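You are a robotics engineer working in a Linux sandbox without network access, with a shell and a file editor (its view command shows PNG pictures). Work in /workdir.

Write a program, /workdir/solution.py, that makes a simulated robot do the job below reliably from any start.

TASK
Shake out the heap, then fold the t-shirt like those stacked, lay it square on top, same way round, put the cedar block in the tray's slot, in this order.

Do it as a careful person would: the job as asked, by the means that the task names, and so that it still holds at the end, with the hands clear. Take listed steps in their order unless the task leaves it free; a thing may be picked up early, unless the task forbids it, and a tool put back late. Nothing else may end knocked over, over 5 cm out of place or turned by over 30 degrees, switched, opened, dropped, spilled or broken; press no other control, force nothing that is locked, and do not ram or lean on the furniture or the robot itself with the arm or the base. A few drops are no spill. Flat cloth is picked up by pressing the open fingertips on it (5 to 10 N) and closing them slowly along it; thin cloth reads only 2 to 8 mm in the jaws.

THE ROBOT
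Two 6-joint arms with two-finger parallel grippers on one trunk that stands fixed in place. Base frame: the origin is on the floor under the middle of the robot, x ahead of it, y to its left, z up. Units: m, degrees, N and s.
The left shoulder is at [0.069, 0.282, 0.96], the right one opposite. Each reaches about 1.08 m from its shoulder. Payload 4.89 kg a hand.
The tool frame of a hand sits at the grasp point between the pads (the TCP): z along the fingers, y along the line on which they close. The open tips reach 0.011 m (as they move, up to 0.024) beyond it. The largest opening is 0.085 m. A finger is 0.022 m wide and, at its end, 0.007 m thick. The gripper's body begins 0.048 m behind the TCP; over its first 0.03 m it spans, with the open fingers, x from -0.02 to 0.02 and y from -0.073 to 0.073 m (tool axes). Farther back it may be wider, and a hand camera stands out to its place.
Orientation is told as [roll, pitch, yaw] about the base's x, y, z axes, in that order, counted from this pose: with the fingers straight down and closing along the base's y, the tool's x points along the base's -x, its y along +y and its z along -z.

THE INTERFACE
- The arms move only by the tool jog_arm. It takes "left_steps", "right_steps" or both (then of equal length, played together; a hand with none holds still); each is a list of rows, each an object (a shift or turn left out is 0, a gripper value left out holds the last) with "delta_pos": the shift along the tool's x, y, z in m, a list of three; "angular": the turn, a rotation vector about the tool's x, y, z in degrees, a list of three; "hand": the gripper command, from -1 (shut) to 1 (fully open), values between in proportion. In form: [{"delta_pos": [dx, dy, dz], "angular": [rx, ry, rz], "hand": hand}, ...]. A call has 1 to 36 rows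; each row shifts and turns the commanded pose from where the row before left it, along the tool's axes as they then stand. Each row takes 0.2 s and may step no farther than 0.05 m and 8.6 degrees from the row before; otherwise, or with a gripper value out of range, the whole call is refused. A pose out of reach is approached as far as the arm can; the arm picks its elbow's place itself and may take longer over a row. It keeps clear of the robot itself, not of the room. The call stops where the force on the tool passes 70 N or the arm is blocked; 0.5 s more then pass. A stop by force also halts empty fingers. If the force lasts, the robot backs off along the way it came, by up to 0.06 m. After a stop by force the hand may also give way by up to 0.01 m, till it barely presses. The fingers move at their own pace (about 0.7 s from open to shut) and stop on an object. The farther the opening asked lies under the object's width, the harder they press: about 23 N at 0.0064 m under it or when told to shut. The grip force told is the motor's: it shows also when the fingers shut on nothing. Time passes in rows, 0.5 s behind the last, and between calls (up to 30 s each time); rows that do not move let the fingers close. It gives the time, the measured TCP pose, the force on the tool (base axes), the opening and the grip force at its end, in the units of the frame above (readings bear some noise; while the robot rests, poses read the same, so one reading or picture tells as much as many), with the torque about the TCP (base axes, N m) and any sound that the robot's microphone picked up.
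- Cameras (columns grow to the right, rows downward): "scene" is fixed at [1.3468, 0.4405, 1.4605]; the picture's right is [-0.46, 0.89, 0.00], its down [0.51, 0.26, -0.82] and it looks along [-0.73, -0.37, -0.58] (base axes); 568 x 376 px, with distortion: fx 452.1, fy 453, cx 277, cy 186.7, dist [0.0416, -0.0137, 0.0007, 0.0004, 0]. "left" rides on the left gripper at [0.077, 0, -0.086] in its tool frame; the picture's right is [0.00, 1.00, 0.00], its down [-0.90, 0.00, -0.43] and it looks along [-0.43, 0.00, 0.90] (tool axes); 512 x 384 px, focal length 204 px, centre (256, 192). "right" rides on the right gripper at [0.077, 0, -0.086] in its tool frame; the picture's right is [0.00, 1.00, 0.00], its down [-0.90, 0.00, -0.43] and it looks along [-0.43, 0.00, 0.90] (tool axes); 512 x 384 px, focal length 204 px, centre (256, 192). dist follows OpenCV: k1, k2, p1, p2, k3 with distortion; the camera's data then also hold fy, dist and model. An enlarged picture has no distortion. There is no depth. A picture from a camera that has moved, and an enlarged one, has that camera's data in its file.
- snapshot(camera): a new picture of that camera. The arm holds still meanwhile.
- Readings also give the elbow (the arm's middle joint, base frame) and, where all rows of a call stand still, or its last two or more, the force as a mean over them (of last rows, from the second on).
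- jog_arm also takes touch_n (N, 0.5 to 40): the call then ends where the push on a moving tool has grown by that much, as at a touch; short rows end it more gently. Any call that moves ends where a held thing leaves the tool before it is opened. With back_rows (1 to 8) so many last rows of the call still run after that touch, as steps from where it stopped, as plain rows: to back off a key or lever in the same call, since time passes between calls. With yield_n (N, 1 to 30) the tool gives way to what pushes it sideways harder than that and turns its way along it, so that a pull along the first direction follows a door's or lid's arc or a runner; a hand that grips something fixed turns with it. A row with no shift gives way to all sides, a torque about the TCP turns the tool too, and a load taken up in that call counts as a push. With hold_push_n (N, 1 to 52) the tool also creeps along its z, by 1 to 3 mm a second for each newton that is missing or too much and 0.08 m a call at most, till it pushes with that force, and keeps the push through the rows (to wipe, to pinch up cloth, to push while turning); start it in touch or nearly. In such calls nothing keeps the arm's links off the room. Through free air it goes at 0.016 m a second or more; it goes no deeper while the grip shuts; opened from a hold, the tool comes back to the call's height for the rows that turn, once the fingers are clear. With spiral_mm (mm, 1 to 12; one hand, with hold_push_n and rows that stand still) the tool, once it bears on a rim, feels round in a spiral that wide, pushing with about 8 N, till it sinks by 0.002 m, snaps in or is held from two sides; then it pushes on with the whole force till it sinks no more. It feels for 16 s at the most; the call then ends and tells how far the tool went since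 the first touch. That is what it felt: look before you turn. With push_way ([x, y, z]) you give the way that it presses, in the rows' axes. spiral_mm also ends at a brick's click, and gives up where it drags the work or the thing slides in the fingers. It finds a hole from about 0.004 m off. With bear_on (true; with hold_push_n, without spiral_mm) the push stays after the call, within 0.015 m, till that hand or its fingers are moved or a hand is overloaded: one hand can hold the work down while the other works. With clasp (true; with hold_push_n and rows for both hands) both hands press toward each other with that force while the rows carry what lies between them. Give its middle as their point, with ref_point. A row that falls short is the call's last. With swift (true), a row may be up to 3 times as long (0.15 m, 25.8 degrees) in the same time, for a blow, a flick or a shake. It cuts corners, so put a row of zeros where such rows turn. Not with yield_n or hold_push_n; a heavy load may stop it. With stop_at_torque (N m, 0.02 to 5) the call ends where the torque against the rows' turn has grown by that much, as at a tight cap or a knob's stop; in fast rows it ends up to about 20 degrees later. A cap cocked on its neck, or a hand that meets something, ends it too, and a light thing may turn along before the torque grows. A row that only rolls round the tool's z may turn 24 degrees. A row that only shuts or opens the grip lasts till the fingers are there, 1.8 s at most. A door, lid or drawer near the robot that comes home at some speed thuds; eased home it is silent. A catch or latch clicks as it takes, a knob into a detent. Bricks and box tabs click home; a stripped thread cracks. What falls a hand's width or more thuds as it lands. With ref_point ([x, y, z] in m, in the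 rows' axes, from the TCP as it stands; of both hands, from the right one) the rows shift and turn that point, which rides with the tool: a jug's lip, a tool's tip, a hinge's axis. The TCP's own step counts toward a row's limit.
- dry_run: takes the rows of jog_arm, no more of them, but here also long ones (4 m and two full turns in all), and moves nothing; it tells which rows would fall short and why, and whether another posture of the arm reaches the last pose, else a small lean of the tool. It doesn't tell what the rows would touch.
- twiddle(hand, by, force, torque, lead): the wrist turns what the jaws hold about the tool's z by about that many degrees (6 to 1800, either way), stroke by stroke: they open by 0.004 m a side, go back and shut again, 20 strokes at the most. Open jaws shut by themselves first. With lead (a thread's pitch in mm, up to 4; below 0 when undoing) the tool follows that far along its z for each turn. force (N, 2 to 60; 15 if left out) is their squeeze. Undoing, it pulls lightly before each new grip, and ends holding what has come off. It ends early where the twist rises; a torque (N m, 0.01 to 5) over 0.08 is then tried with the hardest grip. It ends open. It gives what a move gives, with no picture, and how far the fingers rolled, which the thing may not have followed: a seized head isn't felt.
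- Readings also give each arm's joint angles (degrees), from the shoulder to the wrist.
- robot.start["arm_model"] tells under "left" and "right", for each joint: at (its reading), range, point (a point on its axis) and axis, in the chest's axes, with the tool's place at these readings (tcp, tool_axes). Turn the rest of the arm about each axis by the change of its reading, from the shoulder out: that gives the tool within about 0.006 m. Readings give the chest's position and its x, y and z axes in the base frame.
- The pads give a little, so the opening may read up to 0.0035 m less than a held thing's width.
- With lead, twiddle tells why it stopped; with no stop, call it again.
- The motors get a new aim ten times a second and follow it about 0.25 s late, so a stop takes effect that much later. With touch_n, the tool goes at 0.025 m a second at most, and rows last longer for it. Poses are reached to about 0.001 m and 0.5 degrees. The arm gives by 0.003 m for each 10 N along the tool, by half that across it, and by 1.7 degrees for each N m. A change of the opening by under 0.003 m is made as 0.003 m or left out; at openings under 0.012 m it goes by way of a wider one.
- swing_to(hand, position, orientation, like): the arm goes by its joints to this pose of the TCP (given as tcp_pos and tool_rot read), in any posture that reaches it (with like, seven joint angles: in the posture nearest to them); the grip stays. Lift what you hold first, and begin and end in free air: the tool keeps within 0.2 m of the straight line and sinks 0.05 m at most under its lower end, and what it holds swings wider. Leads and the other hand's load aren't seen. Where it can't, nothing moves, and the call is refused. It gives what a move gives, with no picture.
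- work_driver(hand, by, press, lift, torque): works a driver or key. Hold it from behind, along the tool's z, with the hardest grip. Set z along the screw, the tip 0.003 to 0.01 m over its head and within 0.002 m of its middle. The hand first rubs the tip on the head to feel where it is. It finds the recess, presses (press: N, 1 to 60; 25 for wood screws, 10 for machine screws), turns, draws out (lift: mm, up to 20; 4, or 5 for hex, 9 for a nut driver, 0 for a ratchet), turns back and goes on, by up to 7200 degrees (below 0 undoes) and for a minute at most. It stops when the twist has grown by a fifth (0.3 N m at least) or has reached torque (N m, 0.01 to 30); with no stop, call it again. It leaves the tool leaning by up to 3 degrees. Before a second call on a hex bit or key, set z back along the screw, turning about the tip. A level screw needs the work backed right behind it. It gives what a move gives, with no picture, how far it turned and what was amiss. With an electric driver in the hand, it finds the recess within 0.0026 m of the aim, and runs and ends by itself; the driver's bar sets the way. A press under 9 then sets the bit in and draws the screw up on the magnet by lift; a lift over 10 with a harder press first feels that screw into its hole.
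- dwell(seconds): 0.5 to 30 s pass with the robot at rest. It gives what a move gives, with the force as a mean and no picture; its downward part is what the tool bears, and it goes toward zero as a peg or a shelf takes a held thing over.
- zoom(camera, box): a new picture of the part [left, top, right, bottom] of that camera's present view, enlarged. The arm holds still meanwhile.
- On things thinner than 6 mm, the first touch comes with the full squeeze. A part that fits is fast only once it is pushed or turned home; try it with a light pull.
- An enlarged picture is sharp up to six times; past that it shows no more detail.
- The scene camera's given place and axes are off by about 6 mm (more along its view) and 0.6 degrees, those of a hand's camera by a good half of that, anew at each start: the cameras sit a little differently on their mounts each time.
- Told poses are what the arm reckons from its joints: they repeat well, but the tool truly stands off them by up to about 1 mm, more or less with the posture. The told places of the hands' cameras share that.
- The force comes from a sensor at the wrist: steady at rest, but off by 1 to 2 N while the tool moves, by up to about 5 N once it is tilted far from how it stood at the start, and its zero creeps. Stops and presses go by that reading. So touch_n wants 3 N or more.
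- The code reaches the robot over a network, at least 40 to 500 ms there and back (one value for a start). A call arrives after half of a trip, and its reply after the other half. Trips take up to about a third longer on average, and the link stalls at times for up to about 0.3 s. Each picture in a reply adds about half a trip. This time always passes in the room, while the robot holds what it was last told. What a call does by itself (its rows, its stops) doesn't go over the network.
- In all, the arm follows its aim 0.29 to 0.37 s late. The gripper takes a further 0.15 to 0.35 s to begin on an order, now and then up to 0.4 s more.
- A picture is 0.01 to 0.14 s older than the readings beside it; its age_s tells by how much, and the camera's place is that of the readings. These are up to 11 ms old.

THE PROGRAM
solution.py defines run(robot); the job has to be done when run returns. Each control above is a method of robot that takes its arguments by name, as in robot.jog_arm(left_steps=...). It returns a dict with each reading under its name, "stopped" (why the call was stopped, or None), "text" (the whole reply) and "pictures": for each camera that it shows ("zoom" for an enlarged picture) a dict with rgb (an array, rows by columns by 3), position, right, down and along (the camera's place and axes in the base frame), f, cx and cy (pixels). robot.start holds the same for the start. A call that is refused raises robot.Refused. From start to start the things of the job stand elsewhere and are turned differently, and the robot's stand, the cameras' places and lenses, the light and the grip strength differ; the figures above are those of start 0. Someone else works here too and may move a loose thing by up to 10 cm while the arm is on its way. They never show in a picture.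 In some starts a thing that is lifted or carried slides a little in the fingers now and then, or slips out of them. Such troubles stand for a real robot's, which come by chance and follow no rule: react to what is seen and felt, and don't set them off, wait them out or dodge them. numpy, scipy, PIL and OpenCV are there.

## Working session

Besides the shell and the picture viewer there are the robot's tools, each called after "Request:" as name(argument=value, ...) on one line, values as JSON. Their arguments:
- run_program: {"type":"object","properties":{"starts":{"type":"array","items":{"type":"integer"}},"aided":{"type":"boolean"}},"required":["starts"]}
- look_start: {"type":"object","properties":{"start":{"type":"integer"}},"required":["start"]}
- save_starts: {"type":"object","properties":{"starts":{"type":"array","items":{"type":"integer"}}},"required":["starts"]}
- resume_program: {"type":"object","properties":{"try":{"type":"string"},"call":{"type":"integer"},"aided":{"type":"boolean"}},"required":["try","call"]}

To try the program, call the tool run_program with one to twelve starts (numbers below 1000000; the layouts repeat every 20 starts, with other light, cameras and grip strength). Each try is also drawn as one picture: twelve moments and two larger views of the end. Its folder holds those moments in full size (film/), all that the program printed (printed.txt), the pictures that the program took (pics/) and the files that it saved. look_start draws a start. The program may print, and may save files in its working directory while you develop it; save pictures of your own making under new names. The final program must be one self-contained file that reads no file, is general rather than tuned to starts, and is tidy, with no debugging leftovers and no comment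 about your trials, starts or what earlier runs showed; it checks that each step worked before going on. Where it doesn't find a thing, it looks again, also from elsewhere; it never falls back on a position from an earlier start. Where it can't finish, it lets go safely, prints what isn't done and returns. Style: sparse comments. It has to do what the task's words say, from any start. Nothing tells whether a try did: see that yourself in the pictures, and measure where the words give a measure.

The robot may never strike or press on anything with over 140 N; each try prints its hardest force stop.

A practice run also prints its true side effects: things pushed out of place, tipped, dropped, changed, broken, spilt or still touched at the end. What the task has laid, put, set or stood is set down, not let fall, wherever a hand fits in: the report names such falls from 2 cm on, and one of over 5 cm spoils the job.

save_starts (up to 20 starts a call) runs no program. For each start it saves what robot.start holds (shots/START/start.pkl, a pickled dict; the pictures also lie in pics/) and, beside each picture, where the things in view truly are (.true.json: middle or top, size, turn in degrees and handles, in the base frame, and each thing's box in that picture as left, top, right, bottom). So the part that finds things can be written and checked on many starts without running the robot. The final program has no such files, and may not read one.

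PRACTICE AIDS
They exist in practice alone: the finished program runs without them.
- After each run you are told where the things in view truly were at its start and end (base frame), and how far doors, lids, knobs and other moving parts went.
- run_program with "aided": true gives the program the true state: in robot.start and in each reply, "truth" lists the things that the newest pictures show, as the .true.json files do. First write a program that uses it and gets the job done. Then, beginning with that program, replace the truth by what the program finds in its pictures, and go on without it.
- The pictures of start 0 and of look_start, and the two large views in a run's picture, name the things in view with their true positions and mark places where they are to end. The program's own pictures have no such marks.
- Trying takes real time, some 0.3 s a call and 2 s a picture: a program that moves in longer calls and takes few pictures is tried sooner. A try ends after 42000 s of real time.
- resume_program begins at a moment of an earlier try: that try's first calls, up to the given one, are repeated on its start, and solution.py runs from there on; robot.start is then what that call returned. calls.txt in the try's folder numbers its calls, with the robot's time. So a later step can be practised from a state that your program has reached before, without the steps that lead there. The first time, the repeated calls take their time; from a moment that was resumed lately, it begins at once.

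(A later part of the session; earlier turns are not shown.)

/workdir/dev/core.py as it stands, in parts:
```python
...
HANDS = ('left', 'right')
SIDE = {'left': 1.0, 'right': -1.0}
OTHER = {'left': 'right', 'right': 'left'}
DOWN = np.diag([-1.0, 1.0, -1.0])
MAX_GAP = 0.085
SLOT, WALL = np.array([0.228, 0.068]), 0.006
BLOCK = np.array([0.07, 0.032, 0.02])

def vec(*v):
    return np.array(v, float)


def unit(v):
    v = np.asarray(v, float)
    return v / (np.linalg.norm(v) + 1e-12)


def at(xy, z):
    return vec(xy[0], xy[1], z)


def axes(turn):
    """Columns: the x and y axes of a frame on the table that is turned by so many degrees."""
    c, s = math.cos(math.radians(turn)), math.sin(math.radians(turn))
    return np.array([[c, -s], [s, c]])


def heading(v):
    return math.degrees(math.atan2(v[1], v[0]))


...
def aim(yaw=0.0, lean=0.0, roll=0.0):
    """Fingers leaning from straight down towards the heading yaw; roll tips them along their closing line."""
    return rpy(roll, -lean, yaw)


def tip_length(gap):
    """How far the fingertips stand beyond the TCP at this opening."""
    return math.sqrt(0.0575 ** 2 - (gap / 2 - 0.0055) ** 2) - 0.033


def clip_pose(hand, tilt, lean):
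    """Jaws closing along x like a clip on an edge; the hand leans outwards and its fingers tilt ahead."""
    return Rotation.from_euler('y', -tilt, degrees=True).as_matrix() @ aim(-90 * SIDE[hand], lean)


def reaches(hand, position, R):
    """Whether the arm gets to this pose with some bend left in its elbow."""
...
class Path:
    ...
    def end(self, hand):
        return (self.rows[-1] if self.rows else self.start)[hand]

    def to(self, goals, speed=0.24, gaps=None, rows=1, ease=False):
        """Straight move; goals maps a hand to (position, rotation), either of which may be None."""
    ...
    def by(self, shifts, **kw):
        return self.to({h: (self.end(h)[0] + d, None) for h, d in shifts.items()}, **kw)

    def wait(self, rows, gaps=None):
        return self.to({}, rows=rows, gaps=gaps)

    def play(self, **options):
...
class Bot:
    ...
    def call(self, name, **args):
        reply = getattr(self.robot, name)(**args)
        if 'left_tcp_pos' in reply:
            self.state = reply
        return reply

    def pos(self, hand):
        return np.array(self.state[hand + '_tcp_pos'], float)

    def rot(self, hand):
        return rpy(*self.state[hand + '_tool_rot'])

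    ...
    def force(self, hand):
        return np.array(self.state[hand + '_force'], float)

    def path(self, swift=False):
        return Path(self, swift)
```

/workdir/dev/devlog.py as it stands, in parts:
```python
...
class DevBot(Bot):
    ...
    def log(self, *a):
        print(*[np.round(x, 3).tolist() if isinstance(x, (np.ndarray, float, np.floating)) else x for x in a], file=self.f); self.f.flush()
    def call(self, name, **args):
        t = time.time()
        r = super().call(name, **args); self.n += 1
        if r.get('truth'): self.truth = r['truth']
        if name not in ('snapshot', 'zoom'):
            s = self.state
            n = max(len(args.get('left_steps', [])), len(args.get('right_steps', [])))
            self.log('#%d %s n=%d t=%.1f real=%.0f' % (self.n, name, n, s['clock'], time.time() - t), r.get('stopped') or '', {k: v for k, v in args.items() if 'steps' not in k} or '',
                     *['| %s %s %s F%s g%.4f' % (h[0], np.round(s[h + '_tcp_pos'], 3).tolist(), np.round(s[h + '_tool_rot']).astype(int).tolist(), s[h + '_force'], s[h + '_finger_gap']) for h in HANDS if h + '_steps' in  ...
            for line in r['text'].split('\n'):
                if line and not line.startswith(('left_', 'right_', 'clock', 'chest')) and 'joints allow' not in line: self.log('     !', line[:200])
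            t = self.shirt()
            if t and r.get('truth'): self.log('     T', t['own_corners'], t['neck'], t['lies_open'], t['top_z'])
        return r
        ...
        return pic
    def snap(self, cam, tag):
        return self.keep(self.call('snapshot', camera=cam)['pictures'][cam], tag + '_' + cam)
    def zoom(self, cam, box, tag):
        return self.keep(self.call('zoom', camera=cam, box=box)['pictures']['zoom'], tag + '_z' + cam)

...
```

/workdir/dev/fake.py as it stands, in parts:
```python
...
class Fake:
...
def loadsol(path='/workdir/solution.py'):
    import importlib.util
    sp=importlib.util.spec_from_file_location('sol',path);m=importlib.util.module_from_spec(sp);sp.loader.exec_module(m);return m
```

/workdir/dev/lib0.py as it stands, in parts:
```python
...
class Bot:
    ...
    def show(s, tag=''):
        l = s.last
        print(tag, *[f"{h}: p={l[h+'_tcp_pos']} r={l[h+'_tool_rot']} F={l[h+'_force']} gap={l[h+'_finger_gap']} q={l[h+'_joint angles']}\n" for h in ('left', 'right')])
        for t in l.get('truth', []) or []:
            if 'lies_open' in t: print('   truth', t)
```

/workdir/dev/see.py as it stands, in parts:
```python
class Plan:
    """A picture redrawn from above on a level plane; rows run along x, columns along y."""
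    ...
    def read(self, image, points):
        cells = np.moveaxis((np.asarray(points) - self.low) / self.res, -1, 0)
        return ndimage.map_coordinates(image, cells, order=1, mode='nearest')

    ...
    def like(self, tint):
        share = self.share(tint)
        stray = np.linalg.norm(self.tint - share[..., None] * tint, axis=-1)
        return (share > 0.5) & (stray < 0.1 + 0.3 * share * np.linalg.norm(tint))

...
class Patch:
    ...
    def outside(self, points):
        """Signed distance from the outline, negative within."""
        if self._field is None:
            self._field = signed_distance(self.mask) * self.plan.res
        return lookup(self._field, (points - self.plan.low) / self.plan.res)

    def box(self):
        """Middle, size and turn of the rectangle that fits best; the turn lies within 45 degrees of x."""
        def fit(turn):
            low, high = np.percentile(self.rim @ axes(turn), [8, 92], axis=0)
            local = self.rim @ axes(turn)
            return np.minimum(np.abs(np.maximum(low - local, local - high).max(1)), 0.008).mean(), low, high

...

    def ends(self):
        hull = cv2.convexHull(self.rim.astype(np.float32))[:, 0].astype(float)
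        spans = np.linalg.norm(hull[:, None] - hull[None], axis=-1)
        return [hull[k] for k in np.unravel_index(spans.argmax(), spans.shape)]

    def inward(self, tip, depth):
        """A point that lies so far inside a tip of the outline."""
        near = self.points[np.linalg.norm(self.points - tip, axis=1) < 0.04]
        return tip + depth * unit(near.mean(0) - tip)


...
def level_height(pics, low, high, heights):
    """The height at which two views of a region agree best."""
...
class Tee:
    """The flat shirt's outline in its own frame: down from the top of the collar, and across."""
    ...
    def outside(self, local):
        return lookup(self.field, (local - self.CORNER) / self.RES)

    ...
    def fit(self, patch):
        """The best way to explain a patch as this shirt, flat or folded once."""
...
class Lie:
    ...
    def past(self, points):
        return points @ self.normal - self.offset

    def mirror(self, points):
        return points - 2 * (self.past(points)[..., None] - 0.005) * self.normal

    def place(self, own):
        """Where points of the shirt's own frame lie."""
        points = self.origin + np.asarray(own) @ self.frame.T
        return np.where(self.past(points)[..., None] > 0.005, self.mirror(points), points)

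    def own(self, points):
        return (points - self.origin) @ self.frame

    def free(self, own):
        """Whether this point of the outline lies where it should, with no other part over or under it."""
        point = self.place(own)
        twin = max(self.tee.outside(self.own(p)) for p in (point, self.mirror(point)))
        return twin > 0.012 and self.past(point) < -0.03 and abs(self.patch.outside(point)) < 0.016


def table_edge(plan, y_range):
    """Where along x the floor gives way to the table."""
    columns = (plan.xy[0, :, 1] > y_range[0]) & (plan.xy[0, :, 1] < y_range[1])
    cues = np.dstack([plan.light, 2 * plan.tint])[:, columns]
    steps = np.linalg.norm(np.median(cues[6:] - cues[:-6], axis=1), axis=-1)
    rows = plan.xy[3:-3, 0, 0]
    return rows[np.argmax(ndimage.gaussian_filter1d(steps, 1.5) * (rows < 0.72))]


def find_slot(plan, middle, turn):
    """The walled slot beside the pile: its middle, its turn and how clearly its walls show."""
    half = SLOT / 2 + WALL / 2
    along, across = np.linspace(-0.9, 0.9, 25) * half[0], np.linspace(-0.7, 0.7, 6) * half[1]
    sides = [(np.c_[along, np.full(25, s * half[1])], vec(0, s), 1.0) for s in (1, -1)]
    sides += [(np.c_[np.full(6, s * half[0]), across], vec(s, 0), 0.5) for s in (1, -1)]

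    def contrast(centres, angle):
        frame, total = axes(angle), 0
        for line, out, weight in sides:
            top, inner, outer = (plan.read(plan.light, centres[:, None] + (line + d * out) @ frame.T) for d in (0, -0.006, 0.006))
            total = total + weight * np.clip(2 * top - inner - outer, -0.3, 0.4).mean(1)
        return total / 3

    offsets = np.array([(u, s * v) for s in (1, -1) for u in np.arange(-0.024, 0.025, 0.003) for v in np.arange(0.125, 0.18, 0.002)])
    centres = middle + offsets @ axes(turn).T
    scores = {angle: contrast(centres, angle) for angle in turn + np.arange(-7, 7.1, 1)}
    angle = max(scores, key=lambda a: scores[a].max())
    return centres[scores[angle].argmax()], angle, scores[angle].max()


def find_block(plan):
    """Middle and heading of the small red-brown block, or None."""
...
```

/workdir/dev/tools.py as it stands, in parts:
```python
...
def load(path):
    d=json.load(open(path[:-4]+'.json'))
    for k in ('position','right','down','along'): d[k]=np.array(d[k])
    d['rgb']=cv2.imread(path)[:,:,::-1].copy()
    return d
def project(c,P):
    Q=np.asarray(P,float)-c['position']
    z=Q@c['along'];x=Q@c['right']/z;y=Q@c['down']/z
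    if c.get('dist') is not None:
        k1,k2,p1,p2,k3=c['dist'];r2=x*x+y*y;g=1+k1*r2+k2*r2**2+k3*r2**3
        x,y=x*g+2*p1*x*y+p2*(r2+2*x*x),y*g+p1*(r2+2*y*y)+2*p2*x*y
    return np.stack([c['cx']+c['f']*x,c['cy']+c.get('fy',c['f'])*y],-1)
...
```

```bash
cd /workdir/dev; python3 - <<'E'
s=open('core.py').read()
s=s.replace('''    def path(self, swift=False):''','''    def picture(self, camera):
        return self.call('snapshot', camera=camera)['pictures'][camera]

    def path(self, swift=False):''')
s=s.replace("MAX_GAP = 0.085\n","MAX_GAP = 0.085\nUP = np.array([0.0, 0.0, 1.0])\n")
open('core.py','w').write(s)
s=open('see.py').read()
s=s.replace('''def find_slot(plan, middle, turn):
    """The walled slot beside the pile: its middle, its turn and how clearly its walls show."""''','''def find_slot(plan, middle, turn, sideways):
    """The walled slot at one of these offsets beside a point: its middle, its turn and how clearly it shows."""''')
s=s.replace("np.array([(u, s * v) for s in (1, -1) for u in np.arange(-0.024, 0.025, 0.003) for v in np.arange(0.125, 0.18, 0.002)])","np.array([(u, v) for u in np.arange(-0.03, 0.031, 0.003) for v in sideways])")
s=s.replace('''    def ends(self):''','''    def extent(self, frame):
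        """Lowest and highest coordinates of the patch in this frame."""
        return np.percentile(self.points @ frame, [0.3, 99.7], axis=0)

    def edge(self, point, out, span=0.04):
        """The outermost point of the patch on the line through this point, or None."""
        line = point + np.arange(-span, span, 0.001)[:, None] * out
        within = np.flatnonzero(self.outside(line) < 0)
        return line[within[-1]] if len(within) else None

    def ends(self):''')
s+='''
    def front_up(self, tint):
        """True if the chest print shows, False if the chest lies open without it, else None."""
        chest = np.array([(u, v) for u in np.arange(0.08, 0.2, 0.004) for v in np.arange(-0.05, 0.05, 0.004)])
        points = self.place(chest)
        same_part = np.abs(np.linalg.norm(points - self.place((0, 0)), axis=1) - np.linalg.norm(chest, axis=1)) < 0.004
        usable = same_part & (self.patch.outside(points) < -0.006)
        plain = self.patch.plan.read(self.patch.plan.share(tint), points) > 0.45
        if (usable & ~plain).sum() > 15:
            return True
        twin = np.maximum(self.tee.outside(self.own(points)), self.tee.outside(self.own(self.mirror(points))))
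        return False if (usable & (twin > 0.01)).mean() > 0.7 else None
''' if False else ''
s=s.replace('''        return twin > 0.012 and self.past(point) < -0.03 and abs(self.patch.outside(point)) < 0.016
''','''        return twin > 0.012 and self.past(point) < -0.03 and abs(self.patch.outside(point)) < 0.016

    def front_up(self, tint):
        """True if the chest print shows, False if the chest lies open without it, else None."""
        chest = np.array([(u, v) for u in np.arange(0.08, 0.2, 0.004) for v in np.arange(-0.05, 0.05, 0.004)])
        points = self.place(chest)
        unfolded = np.abs(np.linalg.norm(points - self.place((0, 0)), axis=1) - np.linalg.norm(chest, axis=1)) < 0.004
        usable = unfolded & (self.patch.outside(points) < -0.006)
        printed = self.patch.plan.read(self.patch.plan.share(tint), points) < 0.45
        if (usable & printed).sum() > 15:
            return True
        twin = np.maximum(self.tee.outside(self.own(points)), self.tee.outside(self.own(self.mirror(points))))
        return False if (usable & (twin > 0.01)).mean() > 0.7 else None
''')
open('see.py','w').write(s)
E
cat > job.py <<'E'


class Trouble(Exception):
    """A step did not come off."""


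def grip_rotation(hand, points, yaw, least_lean=0):
    """The rotation nearest to this yaw that reaches all points; it leans only about the closing line."""
    radial = heading(points[0][:2] - vec(0.06, 0.42 * SIDE[hand]))
    options = [(abs(lean - least_lean) + 1.2 * abs(turn), yaw + turn, lean)
               for turn in range(-75, 76, 15) for lean in range(least_lean or -35, 41, 5)]
    for _, yaw, lean in sorted(options):
        R = aim(yaw, lean)
        if abs(yaw - radial) < 168 and all(reaches(hand, p - 0.024 * R[:, 2], R) for p in points):
            return R
    raise Trouble('a point is out of reach')


def turned(R, yaw=0.0, tilt=0.0):
    """R tilted ahead and then turned about the vertical."""
    return Rotation.from_euler('yz', [-tilt, yaw], degrees=True).as_matrix() @ R


def tcp(tip, R):
    """The pose that puts the middle between the fingertips at this point."""
    return tip - 0.024 * R[:, 2], R


class Job:
    def __init__(self, bot):
        self.bot, self.tee = bot, Tee()
        self.table, self.edge, self.line = 0.85, 0.6, 0.05
        self.tint = self.pile_tint = self.pile = self.pile_top = self.pile_size = self.slot = self.tray_home = None

    # Looking

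    def posts(self):
        return {'left': (vec(0.72, self.line + 0.07, self.table + 0.4), aim(-5, 5)),
                'right': (vec(0.6, self.line - 0.3, self.table + 0.33), aim(20, 10))}

    def retire(self, path=None):
        (path or self.bot.path(True)).to(self.posts(), speed=0.55, gaps=dict.fromkeys(HANDS, MAX_GAP)).play()

    def cloth(self, hand, height=0.006):
        plan = Plan(self.bot.picture(hand), self.table + height)
        patches = plan.patches(plan.like(self.tint), 0.003)
        return patches[0] if patches else None

    def look(self, path=None):
        self.retire(path)
        for hand in HANDS:
            patch = self.cloth(hand)
            if patch:
                return patch
        raise Trouble('the t-shirt is not in sight')

    def hover(self, hand, point, height):
        """A picture from straight above this point."""
        spot = vec(point[0] + 0.02, point[1], self.table + height)
        R = next((R for R in (aim(0, lean) for lean in range(0, 40, 5)) if reaches(hand, spot, R)), aim(0, 40))
        self.bot.path(True).to({hand: (spot, R)}, speed=0.5, gaps={hand: MAX_GAP}).play()
        return self.bot.picture(hand)

    def touch(self, hand, point, high, low):
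        """The height at which the fingertips meet something, or None."""
        R = aim()
        self.bot.path(True).to({hand: tcp(at(point, high + 0.05), R)}, speed=0.5, gaps={hand: 0.02}) \
            .to({hand: tcp(at(point, high), R)}, speed=0.15).play()
        free = self.bot.path().to({hand: tcp(at(point, low), R)}, speed=0.025).play(touch_n=4)
        height = self.bot.pos(hand)[2] - tip_length(0.02)
        self.bot.path().by({hand: 0.08 * UP}).play()
        return None if free else height

    def survey(self):
        self.retire()
        pics = [self.bot.picture(h) for h in HANDS]
        self.table = level_height(pics, (0.62, -0.35), (0.92, 0.35), np.arange(0.7, 1.0, 0.005))
        plan = Plan(pics[0], self.table)
        self.edge = table_edge(plan, (-0.2, 0.4))
        ahead = plan.xy[..., 0]
        things = plan.patches((np.linalg.norm(plan.tint, axis=-1) > 0.3) & plan.seen & (ahead > self.edge) & (ahead < 1.0), 0.012)
        if len(things) < 2:
            raise Trouble('the heap and the pile are not both in sight')
        heap = min(things[:3], key=lambda t: abs(t.middle[1]))
        pile = next(t for t in things if t is not heap)
        self.tint, self.pile_tint = heap.tint, pile.tint
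        bare = max((vec(self.edge + 0.05, y) for y in np.arange(0, 0.21, 0.05)), key=heap.outside)
        touched = self.touch('left', bare, self.table + 0.025, self.table - 0.025)
        if touched is None:
            raise Trouble('the table top was not felt')
        self.table = touched
        self.pile_top = self.table + 0.07
        eye = plan.eye[:2]
        self.pile = (eye + (pile.middle - eye) * 0.87, 0.0)
        self.find_pile()
        touched = self.touch('left', self.pile[0], self.table + 0.12, self.table + 0.02)
        self.pile_top = touched + 0.001 if touched else self.pile_top
        self.find_pile()
        self.tray_home = self.slot
        self.bot.log('survey', self.table, self.edge, self.tint, self.pile_tint, self.pile, self.pile_top, self.pile_size, self.slot)  # DEV

    def find_pile(self):
        for shift in ((0, -0.05), (0, -0.15), (-0.05, 0.08), (0, -0.25)):
            pic = self.hover('left', self.pile[0] + shift, 0.3)
            plan = Plan(pic, self.pile_top - 0.012)
            for patch in plan.patches(plan.like(self.pile_tint), 0.015):
                middle, size, turn = patch.box()
                rims = Plan(pic, self.table + 0.018, middle - 0.26, middle + 0.26, 0.001)
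                centre, slot_turn, clearness = find_slot(rims, middle, turn, np.arange(-0.18, -0.125, 0.002))
                if clearness > 0.15:
                    self.pile, self.pile_size, self.slot = (middle, (turn + slot_turn) / 2), size + 0.012, (centre, slot_turn)
                    return
        raise Trouble('the pile and the tray are not in sight')

    # Taking hold of cloth

    def pinch(self, spots, gap=0.034, thickness=0.002, path=None):
        """spots: hand -> (where the jaws shall meet, the way from there to the outer finger or None, rotation)."""
        bot = self.bot
        low, slide = {}, {}
        for h, (point, out, R) in spots.items():
            across = unit(R[:2, 1])
            slide[h] = np.zeros(3) if out is None else at(-gap / 2 * across * np.sign(across @ out), 0)
            rise = thickness + 0.011 * abs(R[2, 0]) + gap / 2 * abs(R[2, 1]) + 0.004
            low[h] = (at(point, self.table + rise) - slide[h] - tip_length(gap) * R[:, 2], R)
        path = path or bot.path(True)
        path.to({h: (p + 0.06 * UP, R) for h, (p, R) in low.items()}, speed=0.55, gaps=dict.fromkeys(spots, gap))
        if not path.wait(1).to(low, speed=0.15).play():
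            raise Trouble('a hand did not get to the cloth')
        sink = {h: np.clip(0.0003 * (8 - bot.force(h)[2]) + (0.004 if bot.force(h)[2] < 3 else 0), -0.004, 0.0064) for h in spots}
        path = bot.path().by({h: -sink[h] * UP for h in spots}).wait(1)
        for k in range(5, -1, -1):
            path.by({h: slide[h] / 6 for h in spots}, gaps=dict.fromkeys(spots, gap * k / 6))
        path.wait(1, dict.fromkeys(spots, 0.0)).play()
        self.check_hold(spots)

    def check_hold(self, hands):
        for h in hands:
            if self.bot.gap(h) < 0.001:
                raise Trouble('the %s hand holds no cloth' % h)

    def carry(self, path, hands=HANDS, **options):
        arrived = path.play(**options)
        self.check_hold(hands)
        if not arrived and 'touch_n' not in options:
            raise Trouble('a move with the cloth fell short')

    def pinch_edges(self, patch, points, out, inset=0.027, least_lean=0, **options):
        """Both hands clip an edge of the patch near these points."""
        spots = {}
        for h, point in points.items():
            found = patch.edge(point, out)
            if found is None:
                raise Trouble('the cloth is not where it was expected')
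            point = found - inset * out
            yaw = (heading(points[OTHER[h]] - points[h]) + 90 * SIDE[h] + 180) % 360 - 180 - 90 * SIDE[h]
            spots[h] = (point, out, grip_rotation(h, [at(point, self.table)], yaw, least_lean))
        self.pinch(spots, **options)

    def let_go(self):
        """Lay down whatever the hands still hold."""
        bot = self.bot
        holders = [h for h in HANDS if 0.001 < bot.gap(h) < 0.02]
        bot.path().by({h: max(0.0, self.table + 0.2 - bot.pos(h)[2]) * UP for h in HANDS},
                      gaps={h: MAX_GAP for h in HANDS if h not in holders}).play()
        if len(holders) == 2:
            self.lay(0.3, self.edge + 0.05, min(0.4, np.linalg.norm(bot.pos('left') - bot.pos('right')) / 2))
        elif holders:
            hand = holders[0]
            bot.path(True).to({OTHER[hand]: (vec(0.55, -0.35 * SIDE[hand], self.table + 0.33), aim())}, speed=0.4).play()
            self.trail(hand)
            bot.path().wait(2, {hand: 0.06}).by({hand: 0.1 * UP}).play()

    # Shaking out

    def shake(self, path, hands):
        for d in (0.06, -0.12, 0.12, -0.12, 0.06):
            path.by({h: vec(-0.4 * d, 0, d) for h in hands}, speed=0.7)
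        return path.wait(2)

    def pair(self, x, y, height, half, tilt):
        return {h: tcp(vec(x, y + SIDE[h] * half, self.table + height), clip_pose(h, tilt, 10)) for h in HANDS}

    def span(self):
        tips = [self.bot.pos(h) + 0.024 * self.bot.rot(h)[:, 2] for h in HANDS]
        return np.linalg.norm(tips[0] - tips[1])

    def hang(self, drop, slack, shakes):
        """Lift the cloth by both hands, draw it taut and shake it; gives half the distance between the hands."""
        bot = self.bot
        half = self.span() / 2 - 0.004
        path = bot.path(True).by(dict.fromkeys(HANDS, 0.06 * UP))
        self.carry(path.to(self.pair(0.79, self.line + 0.02, drop + 0.08, half, 45), speed=0.35))
        for k in range(max(shakes, 1)):
            pull = min(slack, 0.235 - self.span() / 2)
            if pull > 0.003:
                self.carry(bot.path().by({h: vec(0, SIDE[h] * pull, 0) for h in HANDS}, speed=0.025), touch_n=3)
            if k < shakes:
                self.carry(self.shake(bot.path(True).by({h: vec(0, -SIDE[h] * 0.005, 0) for h in HANDS}), HANDS))
        self.bot.snap('scene', 'hang')  # DEV
        return self.span() / 2 - (0 if shakes else 0.003)

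    def lay(self, drop, end, half):
        """Drag the hanging cloth flat towards the robot and let go of it at x = end."""
        wide = max(0.0, half - 0.12)
        path = self.bot.path(True).to(self.pair(self.edge + 0.425 - 0.7 * wide, self.line + wide, drop, half, 65), speed=0.3)
        self.carry(path.wait(1).to(self.pair(end, self.line, 0.022, half, 30), speed=0.28))
        path = self.bot.path(True).wait(1, dict.fromkeys(HANDS, 0.04))
        path.by(dict.fromkeys(HANDS, vec(-0.035, 0, 0.012)), speed=0.1).by(dict.fromkeys(HANDS, vec(-0.01, 0, 0.09)))
        self.retire(path)

    def trail(self, hand):
        """Shake the cloth that one hand holds and lay it out in a line across the table."""
        s = SIDE[hand]
        path = self.bot.path(True).by({hand: 0.06 * UP})
        path.to({hand: (vec(0.74, self.line, self.table + 0.47), aim(-25 * s, 60))}, speed=0.4)
        self.shake(path, [hand]).to({hand: (vec(0.73, self.line - 0.16 * s, self.table + 0.45), aim(-35 * s, 65))}, speed=0.3)
        path.to({hand: (vec(0.76, self.line + 0.02 * s, self.table + 0.24), aim(-40 * s, 40))}, speed=0.3)
        self.carry(path.to({hand: (vec(0.78, self.line + 0.23 * s, self.table + 0.06), clip_pose(hand, 0, 20))}, speed=0.3), [hand])

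    def tip_spot(self, hand, patch, tip, other):
        point = patch.inward(tip, 0.02)
        yaw = (heading(other - tip) + 90 * SIDE[hand] + 180) % 360 - 180 - 90 * SIDE[hand]
        return point, None, grip_rotation(hand, [at(point, self.table)], yaw, 15)

    def spread_by_ends(self, patch):
        ends = dict(zip(HANDS, sorted(patch.ends(), key=lambda p: -p[1])))
        self.pinch({h: self.tip_spot(h, patch, ends[h], ends[OTHER[h]]) for h in HANDS}, gap=0.045, thickness=0.004)
        self.lay(0.3, self.edge + 0.05, self.hang(0.32, 0.15, 2))

    def spread_by_lowest(self, patch):
        """Hang the shirt from one hand and take what hung lowest with the other, till two far corners are held."""
        bot = self.bot
        tip = min(patch.ends(), key=lambda p: abs(p[0] - 0.76))
        hand = 'left' if tip[1] > self.line else 'right'
        point = patch.inward(tip, 0.02)
        height = self.pile_top - self.table if point[1] > self.pile[0][1] - 0.1 else 0.0
        self.pinch({hand: (point, None, grip_rotation(hand, [at(point, self.table)], -30 * SIDE[hand]))}, gap=0.045, thickness=0.004 + height)
        for k in range(3):
            take = OTHER[hand]
            bot.path(True).to({take: (vec(0.55, 0.35 * SIDE[take], self.table + 0.33), aim())}, speed=0.5).play()
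            self.trail(hand)
            bot.path(True).to({take: (vec(0.8, self.line + 0.13 * SIDE[take], self.table + 0.28), aim(0, 15))}, speed=0.5).play()
            patch, held = self.cloth(take), bot.pos(hand)[:2]
            if patch is None:
                raise Trouble('the t-shirt is not in sight')
            tip = patch.rim[np.argmax(np.linalg.norm(patch.rim - held, axis=1) * ((patch.rim - held)[:, 1] * SIDE[take] > 0))]
            self.pinch({take: self.tip_spot(take, patch, tip, held)}, gap=0.04)
            if self.span() > 0.37 or k == 2:
                break
            bot.path().wait(2, {hand: MAX_GAP}).by({hand: 0.1 * UP}).play()
            hand = take
        self.lay(0.3, self.edge + 0.05, self.hang(0.32, 0.08, 1))

    def spread_by_hem(self, lie):
        points = sorted(lie.place([(Tee.LENGTH, s * (Tee.HALF - 0.02)) for s in (1, -1)]), key=lambda p: -p[1])
        out = unit(lie.place((Tee.LENGTH, 0)) - lie.place((Tee.LENGTH - 0.02, 0)))
        self.pinch_edges(lie.patch, dict(zip(HANDS, points)), out)
        self.lay(0.365, self.edge - 0.02, self.hang(0.365, 0.02, 1))

    def spread_by_shoulders(self, lie):
        """Lift the shirt by its shoulders and lay it face down with its collar towards the robot."""
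        points = lie.place([SHOULDER, SHOULDER * (1, -1)])
        out = unit(lie.place((0, 0)) - lie.place((0.02, 0)))
        left, right = sorted(points, key=lambda p: -p[1])
        front_up = lie.front_up(self.tint)
        collar_far = np.cross(at(out, 0), at(left - right, 0))[2] > 0
        self.pinch_edges(lie.patch, {'left': left, 'right': right}, out)
        if front_up is not None and front_up != collar_far:
            self.change_hands('left' if collar_far else 'right')
        self.lay(0.335, self.edge + 0.062, self.hang(0.335, 0.02, 1))

    def change_hands(self, far):
        """Put the shoulders down one behind the other and take them up again the other way round."""
        bot, half = self.bot, self.span() / 2 - 0.003
        middle = vec(self.edge + 0.185, self.line - 0.09)
        path = bot.path(True).by(dict.fromkeys(HANDS, 0.06 * UP))
        for turn, shift, height, tilt in ((30, 0.16, 0.27, 35), (60, 0.1, 0.16, 30), (88, 0, 0.02, 0)):
            frame, goals = axes(-SIDE[far] * turn), {}
            for h in HANDS:
                R = turned(turned(aim(-90 * SIDE[h]), -SIDE[far] * turn), tilt=max(tilt, 25 if h == far else 10))
                goals[h] = tcp(at(middle + (0, shift) + frame[:, 1] * SIDE[h] * half, self.table + height), R)
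            path.to(goals, speed=0.3)
        self.carry(path)
        points = {OTHER[h]: bot.pos(h)[:2] + 0.024 * bot.rot(h)[:2, 2] for h in HANDS}
        path = bot.path(True).wait(1, dict.fromkeys(HANDS, 0.04)).by(dict.fromkeys(HANDS, vec(0, -0.025, 0.005)), speed=0.1)
        path.by(dict.fromkeys(HANDS, 0.1 * UP))
        apart = {h: (vec(0.76, self.line - 0.05 + SIDE[h] * 0.17, self.table + 0.25), clip_pose(h, 15, 0)) for h in HANDS}
        patch = self.look(path.to(apart, speed=0.5))
        self.pinch_edges(patch, points, vec(0, -1), path=bot.path(True).to(apart, speed=0.55))

    def shake_out(self):
        """Spread the shirt again and again, till it lies flat and face down with its collar towards the robot."""
        crumpled = 0
        for attempt in range(6):
            try:
                patch = self.look()
                lie = self.tee.fit(patch)
                known = lie.misfit < 0.011
                self.bot.zoom('left', [106, 50, 406, 275], 'state')  # DEV
                shoulders = known and all(lie.free(SHOULDER * (1, s)) for s in (1, -1))
                hem = known and all(lie.free((Tee.LENGTH, s * Tee.HALF)) for s in (1, -1))
                self.bot.log('STATE misfit', lie.misfit * 1000, 'area', patch.area, 'flat', lie.flat, 'origin', lie.origin, 'd', lie.frame[:, 0], 'front', lie.front_up(self.tint), 'sh', shoulders, 'hem', hem)  # DEV
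                if known and self.ready_to_fold(lie):
                    return lie
                if shoulders:
                    self.spread_by_shoulders(lie)
                elif hem:
                    self.spread_by_hem(lie)
                else:
                    crumpled += 1
                    (self.spread_by_ends if crumpled == 1 else self.spread_by_lowest)(patch)
            except Trouble as trouble:
                print('Spreading the shirt again:', trouble)
                self.bot.log('TROUBLE', trouble)  # DEV
                self.let_go()
        raise Trouble('the t-shirt would not lie flat')

    def ready_to_fold(self, lie):
        corners = lie.place([(Tee.LENGTH, 0)])
        return (lie.past(lie.origin + np.array([(Tee.LENGTH, Tee.HALF), (Tee.LENGTH, -Tee.HALF), (0.04, 0.1), (0.04, -0.1)]) @ lie.frame.T).max() < 0.01
                and lie.frame[0, 0] > 0.97 and lie.front_up(self.tint) is False and corners[0, 0] < self.edge + 0.41)

    # Folding

    def fold_over(self, grips, way, height, turn=0.0):
        """grips: hand -> (tip on the table, its distance from the fold). Turns the flap over and lets go."""
        bot = self.bot
        start = {h: bot.rot(h) for h in grips}
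        path = bot.path()
        for angle in np.radians(np.arange(20, 181, 20)):
            share = angle / math.pi
            path.to({h: tcp(at(point + radius * (1 - math.cos(angle)) * way,
                               self.table + 0.003 + 0.85 * radius * math.sin(angle) + height[h] * share),
                            turned(start[h], tilt=turn * share)) for h, (point, radius) in grips.items()}, speed=0.15)
        self.carry(path)
        self.bot.snap('scene', 'over')  # DEV
        path = bot.path(True)
        for gap in (0.015, 0.03):
            path.by(dict.fromkeys(grips, at(0.008 * way, 0)), gaps=dict.fromkeys(grips, gap))
        path.wait(1, dict.fromkeys(grips, 0.03)).by(dict.fromkeys(grips, at(0.02 * way, 0.004)), speed=0.08)
        return self.look(path.by(dict.fromkeys(grips, 0.09 * UP)))

    def fold_side(self, lie, hand, second):
        """This hand takes the hem corner on its own side, the other one the sleeve."""
        s = SIDE[hand]
        out = s * lie.frame[:, 1]
        half = self.pile_size[1] / 2
        spots, grips = {}, {}
        for h, down, inset, width, yaw in ((hand, Tee.LENGTH - 0.02, 0.024, half - 0.008, -10 * s),
                                           (OTHER[hand], 0.125, 0.03, half - 0.002, 20 * s)):
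            spine = lie.origin + down * lie.frame[:, 0]
            found = lie.patch.edge(spine + 0.16 * out, out, 0.08)
            if found is None:
                raise Trouble('the side of the shirt is not where it was expected')
            point = found - inset * out
            radius = (point - spine) @ out - (width + 0.005)
            R = grip_rotation(h, [at(point, self.table), at(point - (2 * radius + 0.04) * out, self.table + 0.03)],
                              yaw + heading(lie.frame[:, 0]), 20)
            spots[h], grips[h] = (point, out, R), (point, radius)
        self.pinch(spots, gap=0.032)
        return self.fold_over(grips, -out, {hand: 0.014, OTHER[hand]: 0.026 if second else 0.018})

    def fold_in_half(self, patch):
        _, _, turn = patch.box()
        frame = axes(turn)
        (top, _), (bottom, _) = patch.extent(frame)
        local = patch.points @ frame
        sides = np.percentile(local[(local[:, 0] > bottom - 0.06), 1], [99, 1])
        fold = top + self.pile_size[0] + 0.012
        spots, grips = {}, {}
        for h, side in zip(HANDS, sides):
            point = patch.edge(frame @ (bottom, side - SIDE[h] * 0.03), frame[:, 0]) - 0.027 * frame[:, 0]
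            R = grip_rotation(h, [at(point, self.table)], turn - 75 * SIDE[h], 25)
            spots[h], grips[h] = (point, frame[:, 0], R), (point, point @ frame[:, 0] - fold)
        self.pinch(spots, gap=0.04, thickness=0.004)
        return self.fold_over(grips, -frame[:, 0], dict.fromkeys(HANDS, 0.036), turn=10)

    def fold(self, lie):
        patch = self.fold_side(lie, 'left', False)
        self.bot.zoom('left', [106, 50, 406, 275], 'fold1')  # DEV
        again = self.tee.fit(patch)
        self.bot.log('FOLD1', again.misfit * 1000, again.origin, again.frame[:, 0])  # DEV
        if again.misfit < 0.008 and again.frame[:, 0] @ lie.frame[:, 0] > 0.98 and np.linalg.norm(again.origin - lie.origin) < 0.03:
            lie = again
        lie.patch = patch
        patch = self.fold_side(lie, 'right', True)
        self.bot.zoom('left', [106, 50, 406, 275], 'fold2')  # DEV
        self.bot.log('FOLD2', *patch.box())  # DEV
        patch = self.fold_in_half(patch)
        self.bot.zoom('left', [106, 50, 406, 275], 'fold3')  # DEV
        self.bot.log('FOLD3', *patch.box())  # DEV
        return patch

    # Stacking

    def find_slot(self):
        centre, turn = self.slot
        pic = self.hover('left', centre + (0, 0.02), 0.3)
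        rims = Plan(pic, self.table + 0.018, centre - 0.26, centre + 0.26, 0.001)
        found, turn, clearness = find_slot(rims, centre, turn, np.arange(-0.11, 0.11, 0.002))
        if clearness < 0.15:
            raise Trouble("the tray's slot is not in sight")
        self.slot = (found, turn)

    def slide_tray(self, shift):
        """Take the slot's outer wall and slide the tray over the table."""
        bot, (centre, turn) = self.bot, self.slot
        grip, R = tcp(at(centre - (SLOT[1] + WALL) / 2 * axes(turn)[:, 1], self.table + 0.009), aim(turn))
        bot.path(True).to({'left': (grip + 0.13 * UP, R)}, speed=0.5, gaps={'left': 0.028}).wait(1).to({'left': (grip + 0.02 * UP, R)}).play()
        if bot.path().to({'left': (grip, R)}, speed=0.025).play(touch_n=6):
            bot.path().wait(1, {'left': 0.0}).play()
            if bot.gap('left') > 0.003:
                bot.path().by({'left': at(shift, 0)}, speed=0.1, ease=True).play()
                self.slot = (centre + (bot.pos('left') - grip)[:2], turn)
        bot.path().wait(1, {'left': 0.022}).by({'left': 0.16 * UP}).play()

    def over_pile(self, middle, turn, ahead, height, half, tilt):
        return {h: tcp(at(middle + axes(turn) @ (ahead, SIDE[h] * half), self.pile_top + height),
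                       turned(clip_pose(h, tilt, 25), turn)) for h in HANDS}

    def draw_tray_near(self, patch):
        """Bring the pile within reach of both hands."""
        self.find_pile()
        (middle, turn), (centre, slot_turn) = self.pile, self.slot
        corners = centre + (SLOT / 2 + WALL) * np.array([(1, -1), (-1, -1)]) @ axes(slot_turn).T
        sideways = min(0.0, patch.rim[:, 1].max() + 0.02 - corners[:, 1].min())
        for back in np.arange(0, middle[0] - self.edge - 0.075, 0.005):
            shift = vec(-back, sideways)
            if reaches('right', *self.over_pile(middle + shift, turn, self.pile_size[0] / 2 + 0.015, 0.2, 0.06, 62)['right']):
                break
        self.slide_tray(shift)
        self.pile = (middle + shift, turn)
        self.find_pile()
        self.bot.log('TRAY', shift, self.pile, self.slot)  # DEV

    def stack(self):
        """Lift the shirt by its closed edge, so that it turns front up, and drag it flat onto the pile."""
        bot = self.bot
        self.retire()
        patch = self.cloth('left', 0.015)
        middle, size, turn = patch.box()
        frame = axes(turn)
        half = size[1] / 2 - 0.027
        spots = {}
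        for h in HANDS:
            point = patch.edge(middle + frame @ (size[0] / 2, SIDE[h] * half), frame[:, 0]) - 0.028 * frame[:, 0]
            spots[h] = (point, frame[:, 0], turned(clip_pose(h, -10, 25), turn))
        self.pinch(spots, gap=0.045, thickness=0.004)
        half = self.span() / 2
        path = bot.path(True).by(dict.fromkeys(HANDS, vec(-0.03, 0, 0.08)), speed=0.15)
        lifted = self.pile_top - self.table + 0.23
        path.to({h: tcp(at(middle + frame @ (-0.03, SIDE[h] * half), self.table + lifted), turned(clip_pose(h, 40, 25), turn))
                 for h in HANDS}, speed=0.2)
        target, turn = self.pile
        reach = self.pile_size[0] / 2
        path.to(self.over_pile(target, turn, 0.02, 0.23, half, 55), speed=0.2, ease=True)
        self.carry(path.to(self.over_pile(target, turn, reach + 0.012, 0.2, half, 62), speed=0.12).wait(2))
        self.bot.snap('scene', 'pilehang')  # DEV
        self.carry(bot.path().to(self.over_pile(target, turn, -reach + 0.018, 0.022, half, 45), speed=0.15))
        self.bot.snap('scene', 'pilelaid')  # DEV
        back = at(-axes(turn)[:, 0], 0)
        path = bot.path(True).wait(1, dict.fromkeys(HANDS, 0.04)).by(dict.fromkeys(HANDS, 0.05 * back + 0.015 * UP), speed=0.08)
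        self.retire(path.by(dict.fromkeys(HANDS, 0.02 * back + 0.1 * UP)))
        plan = Plan(self.hover('left', target, 0.3), self.pile_top + 0.012)
        self.bot.zoom('left', [146, 70, 366, 235], 'stacked')  # DEV
        self.bot.snap('scene', 'stacked')  # DEV
        self.bot.log('STACKED', *plan.patches(plan.like(self.tint), 0.003)[0].box(), self.pile)  # DEV

    def return_tray(self):
        for _ in range(3):
            self.find_slot()
            shift = self.tray_home[0] - self.slot[0]
            if np.linalg.norm(shift) < 0.02:
                return
            self.slide_tray(shift)
        raise Trouble('the tray is not back in its place')

    # The block

    def locate_block(self, hand, near, floor):
        found = find_block(Plan(self.hover(hand, near, 0.22), floor + BLOCK[2] - 0.003))
        return found if found and np.linalg.norm(found[0] - near) < 0.2 else None

    def search_block(self):
        self.retire()
        views = [lambda: self.bot.picture('right'), lambda: self.bot.picture('left'),
                 lambda: self.hover('right', vec(0.8, -0.4), 0.25), lambda: self.hover('left', self.slot[0], 0.3)]
        for view in views:
            found = find_block(Plan(view(), self.table + BLOCK[2] - 0.005))
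            if found:
                return found
        raise Trouble('the cedar block is not in sight')

    def in_slot(self, middle, turn):
        centre, slot_turn = self.slot
        corners = middle + (BLOCK[:2] / 2 * np.array([(1, 1), (1, -1), (-1, 1), (-1, -1)])) @ axes(turn).T
        return (np.abs((corners - centre) @ axes(slot_turn)) < SLOT / 2 + 0.002).all()

    def move_block(self, hand, middle, turn, target, target_turn, floor):
        """The left hand takes the block by its ends, to keep clear of the pile; the right one by its sides."""
        bot = self.bot
        offset, width = (90, BLOCK[0]) if hand == 'left' else (0, BLOCK[1])
        gap = min(MAX_GAP, width + 0.03)
        R = grip_rotation(hand, [at(middle, self.table)], (turn + 90) % 180 - 90 + offset)
        grip = at(middle, self.table + 0.005) - tip_length(width) * R[:, 2]
        bot.path(True).to({hand: (grip + 0.1 * UP, R)}, speed=0.4, gaps={hand: gap}).wait(1).to({hand: (grip + 0.025 * UP, R)}).play()
        if bot.path().to({hand: (grip, R)}, speed=0.025).play(touch_n=5):
            bot.path().wait(1, {hand: width - 0.012}).play()
            if abs(bot.gap(hand) - width) < 0.008:
                R = turned(R, target_turn - ((turn + 90) % 180 - 90))
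                down = at(target, floor + 0.005) - tip_length(width) * R[:, 2]
                path = bot.path().by({hand: 0.06 * UP}, speed=0.15).to({hand: (down + 0.06 * UP, R)}, speed=0.2, ease=True)
                if path.to({hand: (down + 0.018 * UP, R)}, speed=0.12).play():
                    bot.path().by({hand: -0.03 * UP}, speed=0.025).play(touch_n=3.5)
        bot.path().wait(1, {hand: gap}).by({hand: 0.14 * UP}).play()

    def place_block(self):
        for _ in range(7):
            middle, turn = self.search_block()
            hand = 'left' if reaches('left', at(middle, self.table + 0.13), aim()) else 'right'
            if hand == 'left':
                self.find_slot()
            found = self.locate_block(hand, middle, self.table)
            if found is None:
                continue
            if self.in_slot(*found):
                return
            if hand == 'left':
                self.move_block(hand, *found, *self.slot, self.table + 0.006)
            else:
                self.move_block(hand, *found, vec(self.edge + 0.14, self.line), 0.0, self.table)
        raise Trouble('the cedar block is not in the slot')


def run(robot):
    job = Job(Bot(robot))
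    job = Job(DevBot(robot))  # DEV
    job.survey()
    lie = job.shake_out()
    patch = job.fold(lie)
    job.draw_tray_near(patch)
    job.stack()
    job.return_tray()
    job.place_block()
    job.retire()
E
sed -i 's/^BLOCK = .*/&\nSHOULDER = np.array([0.035, 0.11])/' core.py
python3 - <<'E'
s=open('/workdir/dev/devlog.py').read()
s=s.replace('''    def snap(self''','''    def picture(self, camera):
        return self.snap(camera, 'look')
    def snap(self''')
s=s.replace("print(*[np.round(x, 3).tolist() if isinstance(x, (np.ndarray, float, np.floating)) else x for x in a], file=self.f)","f = lambda x: np.round(x, 3).tolist() if isinstance(x, (np.ndarray, float, np.floating)) else tuple(map(f, x)) if isinstance(x, tuple) else x\n        print(*map(f, a), file=self.f)")
s=s.replace("r.get('stopped') or ''","(r.get('stopped') or '')[:60]")
s=s.replace("'joints allow' not in line:","'joints allow' not in line and 'as much as was asked' not in line:")
open('/workdir/dev/devlog.py','w').write(s)
E
cat > build.sh <<'E'
#!/bin/sh
cd /workdir; cat dev/core.py dev/devlog.py dev/see.py dev/job.py "$@" > solution.py; python3 -m py_compile solution.py && rm -rf __pycache__
E
chmod +x build.sh; ./build.sh
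```

```text
(no output)
```

```bash
cd /workdir/dev; cat > harness.py <<'E'
import os; os.makedirs('/tmp/fk',exist_ok=True); os.chdir('/tmp/fk')
from fake import *
S=loadsol(); vec=S.vec
np.set_printoptions(precision=3,suppress=True,linewidth=170)
base=load('/workdir/runs/005_start7/p15_flat_left.png')
def synth(polys,z=0.856,printat=None):
    c=dict(base); im=np.zeros_like(base['rgb']); im[:]=(205,170,130)
    for P in polys: cv2.fillPoly(im,[np.round((project(c,np.c_[P,np.full(len(P),z)])-0.5)*16).astype(np.int32)],(190,145,58),cv2.LINE_AA,4)
    if printat is not None: cv2.circle(im,tuple(int(v) for v in project(c,np.r_[printat,z])),10,(220,220,220),-1)
    c['rgb']=im; return c
def tee(o,turn): return vec(*o)+S.Tee.OUTLINE@S.axes(turn).T
def rect(x0,x1,y0,y1): return np.array([(x0,y0),(x1,y0),(x1,y1),(x0,y1)])
class B(S.Bot):
    queue=[]
    def picture(s,cam): return s.queue.pop(0) if len(s.queue)>1 else s.queue[0]
    def log(s,*a): print(*a)
    def snap(s,*a): pass
    def zoom(s,*a): pass
def job(*pics):
    F=Fake(0); b=B(F); b.queue=list(pics); J=S.Job(b); J.tint=vec(0.085,-0.62); J.pile_tint=vec(-0.44,-0.06)
    J.pile=(vec(0.782,0.549),-3.0); J.pile_top=0.919; J.pile_size=vec(0.197,0.18); J.slot=J.tray_home=(vec(0.772,0.398),-4.0); J.retire(); F.t=0
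    return J,F
def real(s,p): return load(glob.glob(f'/workdir/runs/005_start{s}/{p}*left.png')[0])
E
cat > t10.py <<'E'
from harness import *
def case(name,pics,f):
    print('==',name); J,F=job(*pics)
    try: f(J)
    except S.Trouble as e: print('TROUBLE',e)
    print('   t=%.1f calls=%d'%(F.t,F.n))
lie=lambda J:J.tee.fit(J.look())
case('ends',[load('/workdir/runs/004_start1/pics/003_right.png')],lambda J:J.spread_by_ends(J.look()))
case('lowest',[real(8,'p12')],lambda J:J.spread_by_lowest(J.look()))
case('hem',[real(2,'p15')],lambda J:J.spread_by_hem(lie(J)))
case('hem2',[real(2,'p12')],lambda J:J.spread_by_hem(lie(J)))
case('diag',[real(1,'p12')],lambda J:J.spread_by_shoulders(lie(J)))
side=synth([tee((0.785,-0.07),90)])
case('far up',[synth([tee((0.95,0.05),180)],printat=(0.82,0.05))],lambda J:J.spread_by_shoulders(lie(J)))
case('far down',[synth([tee((0.95,0.05),180)]),side],lambda J:J.spread_by_shoulders(lie(J)))
case('near up',[synth([tee((0.61,0.05),0)],printat=(0.74,0.05)),side],lambda J:J.spread_by_shoulders(lie(J)))
T=tee((0.605,0.05),0); H=T.copy(); H[:,1]=np.minimum(H[:,1],0.138); H2=H.copy(); H2[:,1]=np.maximum(H2[:,1],-0.038)
case('fold',[synth([T]),synth([H]),synth([H2]),synth([rect(0.605,0.805,-0.038,0.138)])],lambda J:J.fold(lie(J)))
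def st(J):
    J.pile=(vec(0.73,0.35),6.0); J.stack()
case('stack',[synth([rect(0.605,0.805,-0.038,0.138)])],st)
case('tray',[side],lambda J:J.slide_tray(vec(-0.05,-0.2)))
case('letgo',[side],lambda J:J.let_go())
E
python3 t10.py
```

```text
== ends
   t=27.2 calls=11
== lowest
   t=32.2 calls=14
== hem
WARN call 3 {'right reach': (7, array([ 0.923, -0.047,  0.882]), np.float64(0.035), array([ 10.,  80.,   2.,  81.,  70., -84.])), 'right table': (5, 0, array([ 0.887, -0.078,  0.891]))}
WARN call 4 {'right reach': (2, array([ 0.92 , -0.047,  0.875]), np.float64(0.0), array([ 10.,  77.,   7.,  86.,  70., -84.]))}
WARN call 5 {'right reach': (1, array([ 0.906, -0.048,  0.935]), np.float64(0.0), array([ 10.,  71.,  10.,  83.,  70., -83.]))}
   t=19.0 calls=9
== hem2
WARN call 3 {'right reach': (7, array([0.874, 0.025, 0.881]), np.float64(0.016), array([ 16.,  79.,   2.,  80.,  75., -87.])), 'right table': (5, 0, array([ 0.842, -0.004,  0.896]))}
WARN call 4 {'right reach': (2, array([0.872, 0.024, 0.875]), np.float64(0.0), array([ 16.,  75.,  10.,  86.,  75., -87.]))}
   t=19.0 calls=9
== diag
   t=19.4 calls=9
== far up
WARN call 3 {'right reach': (7, array([ 0.907, -0.061,  0.88 ]), np.float64(0.013), array([ 13.,  78.,   2.,  80.,  85., -77.])), 'right table': (5, 0, array([ 0.868, -0.077,  0.895]))}
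WARN call 4 {'right reach': (1, array([ 0.907, -0.061,  0.874]), np.float64(0.0), array([ 13.,  77.,   4.,  82.,  85., -77.]))}
WARN call 5 {'right reach': (1, array([ 0.89 , -0.061,  0.934]), np.float64(0.0), array([ 14.,  70.,   9.,  81.,  85., -77.]))}
   t=19.0 calls=9
== far down
WARN call 3 {'right reach': (7, array([ 0.907, -0.061,  0.88 ]), np.float64(0.013), array([ 13.,  78.,   2.,  80.,  85., -77.])), 'right table': (5, 0, array([ 0.868, -0.077,  0.895]))}
WARN call 4 {'right reach': (1, array([ 0.907, -0.061,  0.874]), np.float64(0.0), array([ 13.,  77.,   4.,  82.,  85., -77.]))}
WARN call 5 {'right reach': (1, array([ 0.89 , -0.061,  0.934]), np.float64(0.0), array([ 14.,  70.,   9.,  81.,  85., -77.])), 'arms': (13, np.float64(-0.037))}
WARN call 6 {'arms': (7, np.float64(0.028))}
WARN call 7 {'arms': (12, np.float64(-0.028))}
WARN call 8 {'arms': (8, np.float64(-0.027))}
WARN call 9 {'arms': (4, np.float64(0.02))}
   t=33.4 calls=13
== near up
WARN call 5 {'arms': (13, np.float64(-0.044))}
WARN call 6 {'arms': (7, np.float64(0.022))}
WARN call 7 {'arms': (12, np.float64(-0.024)), 'left reach': (10, array([ 0.887, -0.029,  0.941]), np.float64(0.052), array([  21.,   77.,    2.,   84.,   93., -161.]))}
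WARN call 8 {'arms': (8, np.float64(-0.025))}
WARN call 9 {'arms': (4, np.float64(0.016))}
   t=33.4 calls=13
== fold
WARN call 3 {'arms': (8, np.float64(0.025))}
WARN call 4 {'arms': (8, np.float64(0.02))}
WARN call 5 {'arms': (10, np.float64(0.027))}
FOLD1 0.9413970893199652 [0.606 0.048] [1.    0.001]
WARN call 7 {'arms': (7, np.float64(-0.015))}
WARN call 8 {'arms': (8, np.float64(-0.022))}
WARN call 9 {'arms': (9, np.float64(0.018))}
FOLD2 [0.807 0.05 ] [0.372 0.178] 0.0
WARN call 11 {'left reach': (7, array([0.982, 0.122, 0.883]), np.float64(0.026), array([  4.,  81.,   2.,  90.,  66., -69.])), 'left table': (5, 0, array([0.943, 0.154, 0.9  ])), 'right reach': (7, array([ 0.981, -0.026,  0.883]), np.float64(0.067), array([  8.,  85.,   2.,  97.,  58., -62.])), 'right table': (7, 4, array([ 0.937, -0.133,  0.864]))}
WARN call 12 {'left reach': (2, array([0.979, 0.122, 0.877]), np.float64(0.0), array([  4.,  77.,   9.,  95.,  66., -69.])), 'right reach': (3, array([ 0.975, -0.024,  0.876]), np.float64(0.0), array([  8.,  80.,   7., 103.,  58., -62.])), 'right table': (1, 4, array([ 0.939, -0.133,  0.863]))}
FOLD3 [0.706 0.05 ] [0.202 0.178] 0.0
   t=36.8 calls=14
== stack
STACKED [0.695 0.062] [0.172 0.15 ] 0.0 (array([0.73, 0.35]), 6.0)
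   t=19.8 calls=8
== tray
   t=10.8 calls=6
== letgo
   t=1.0 calls=2
```

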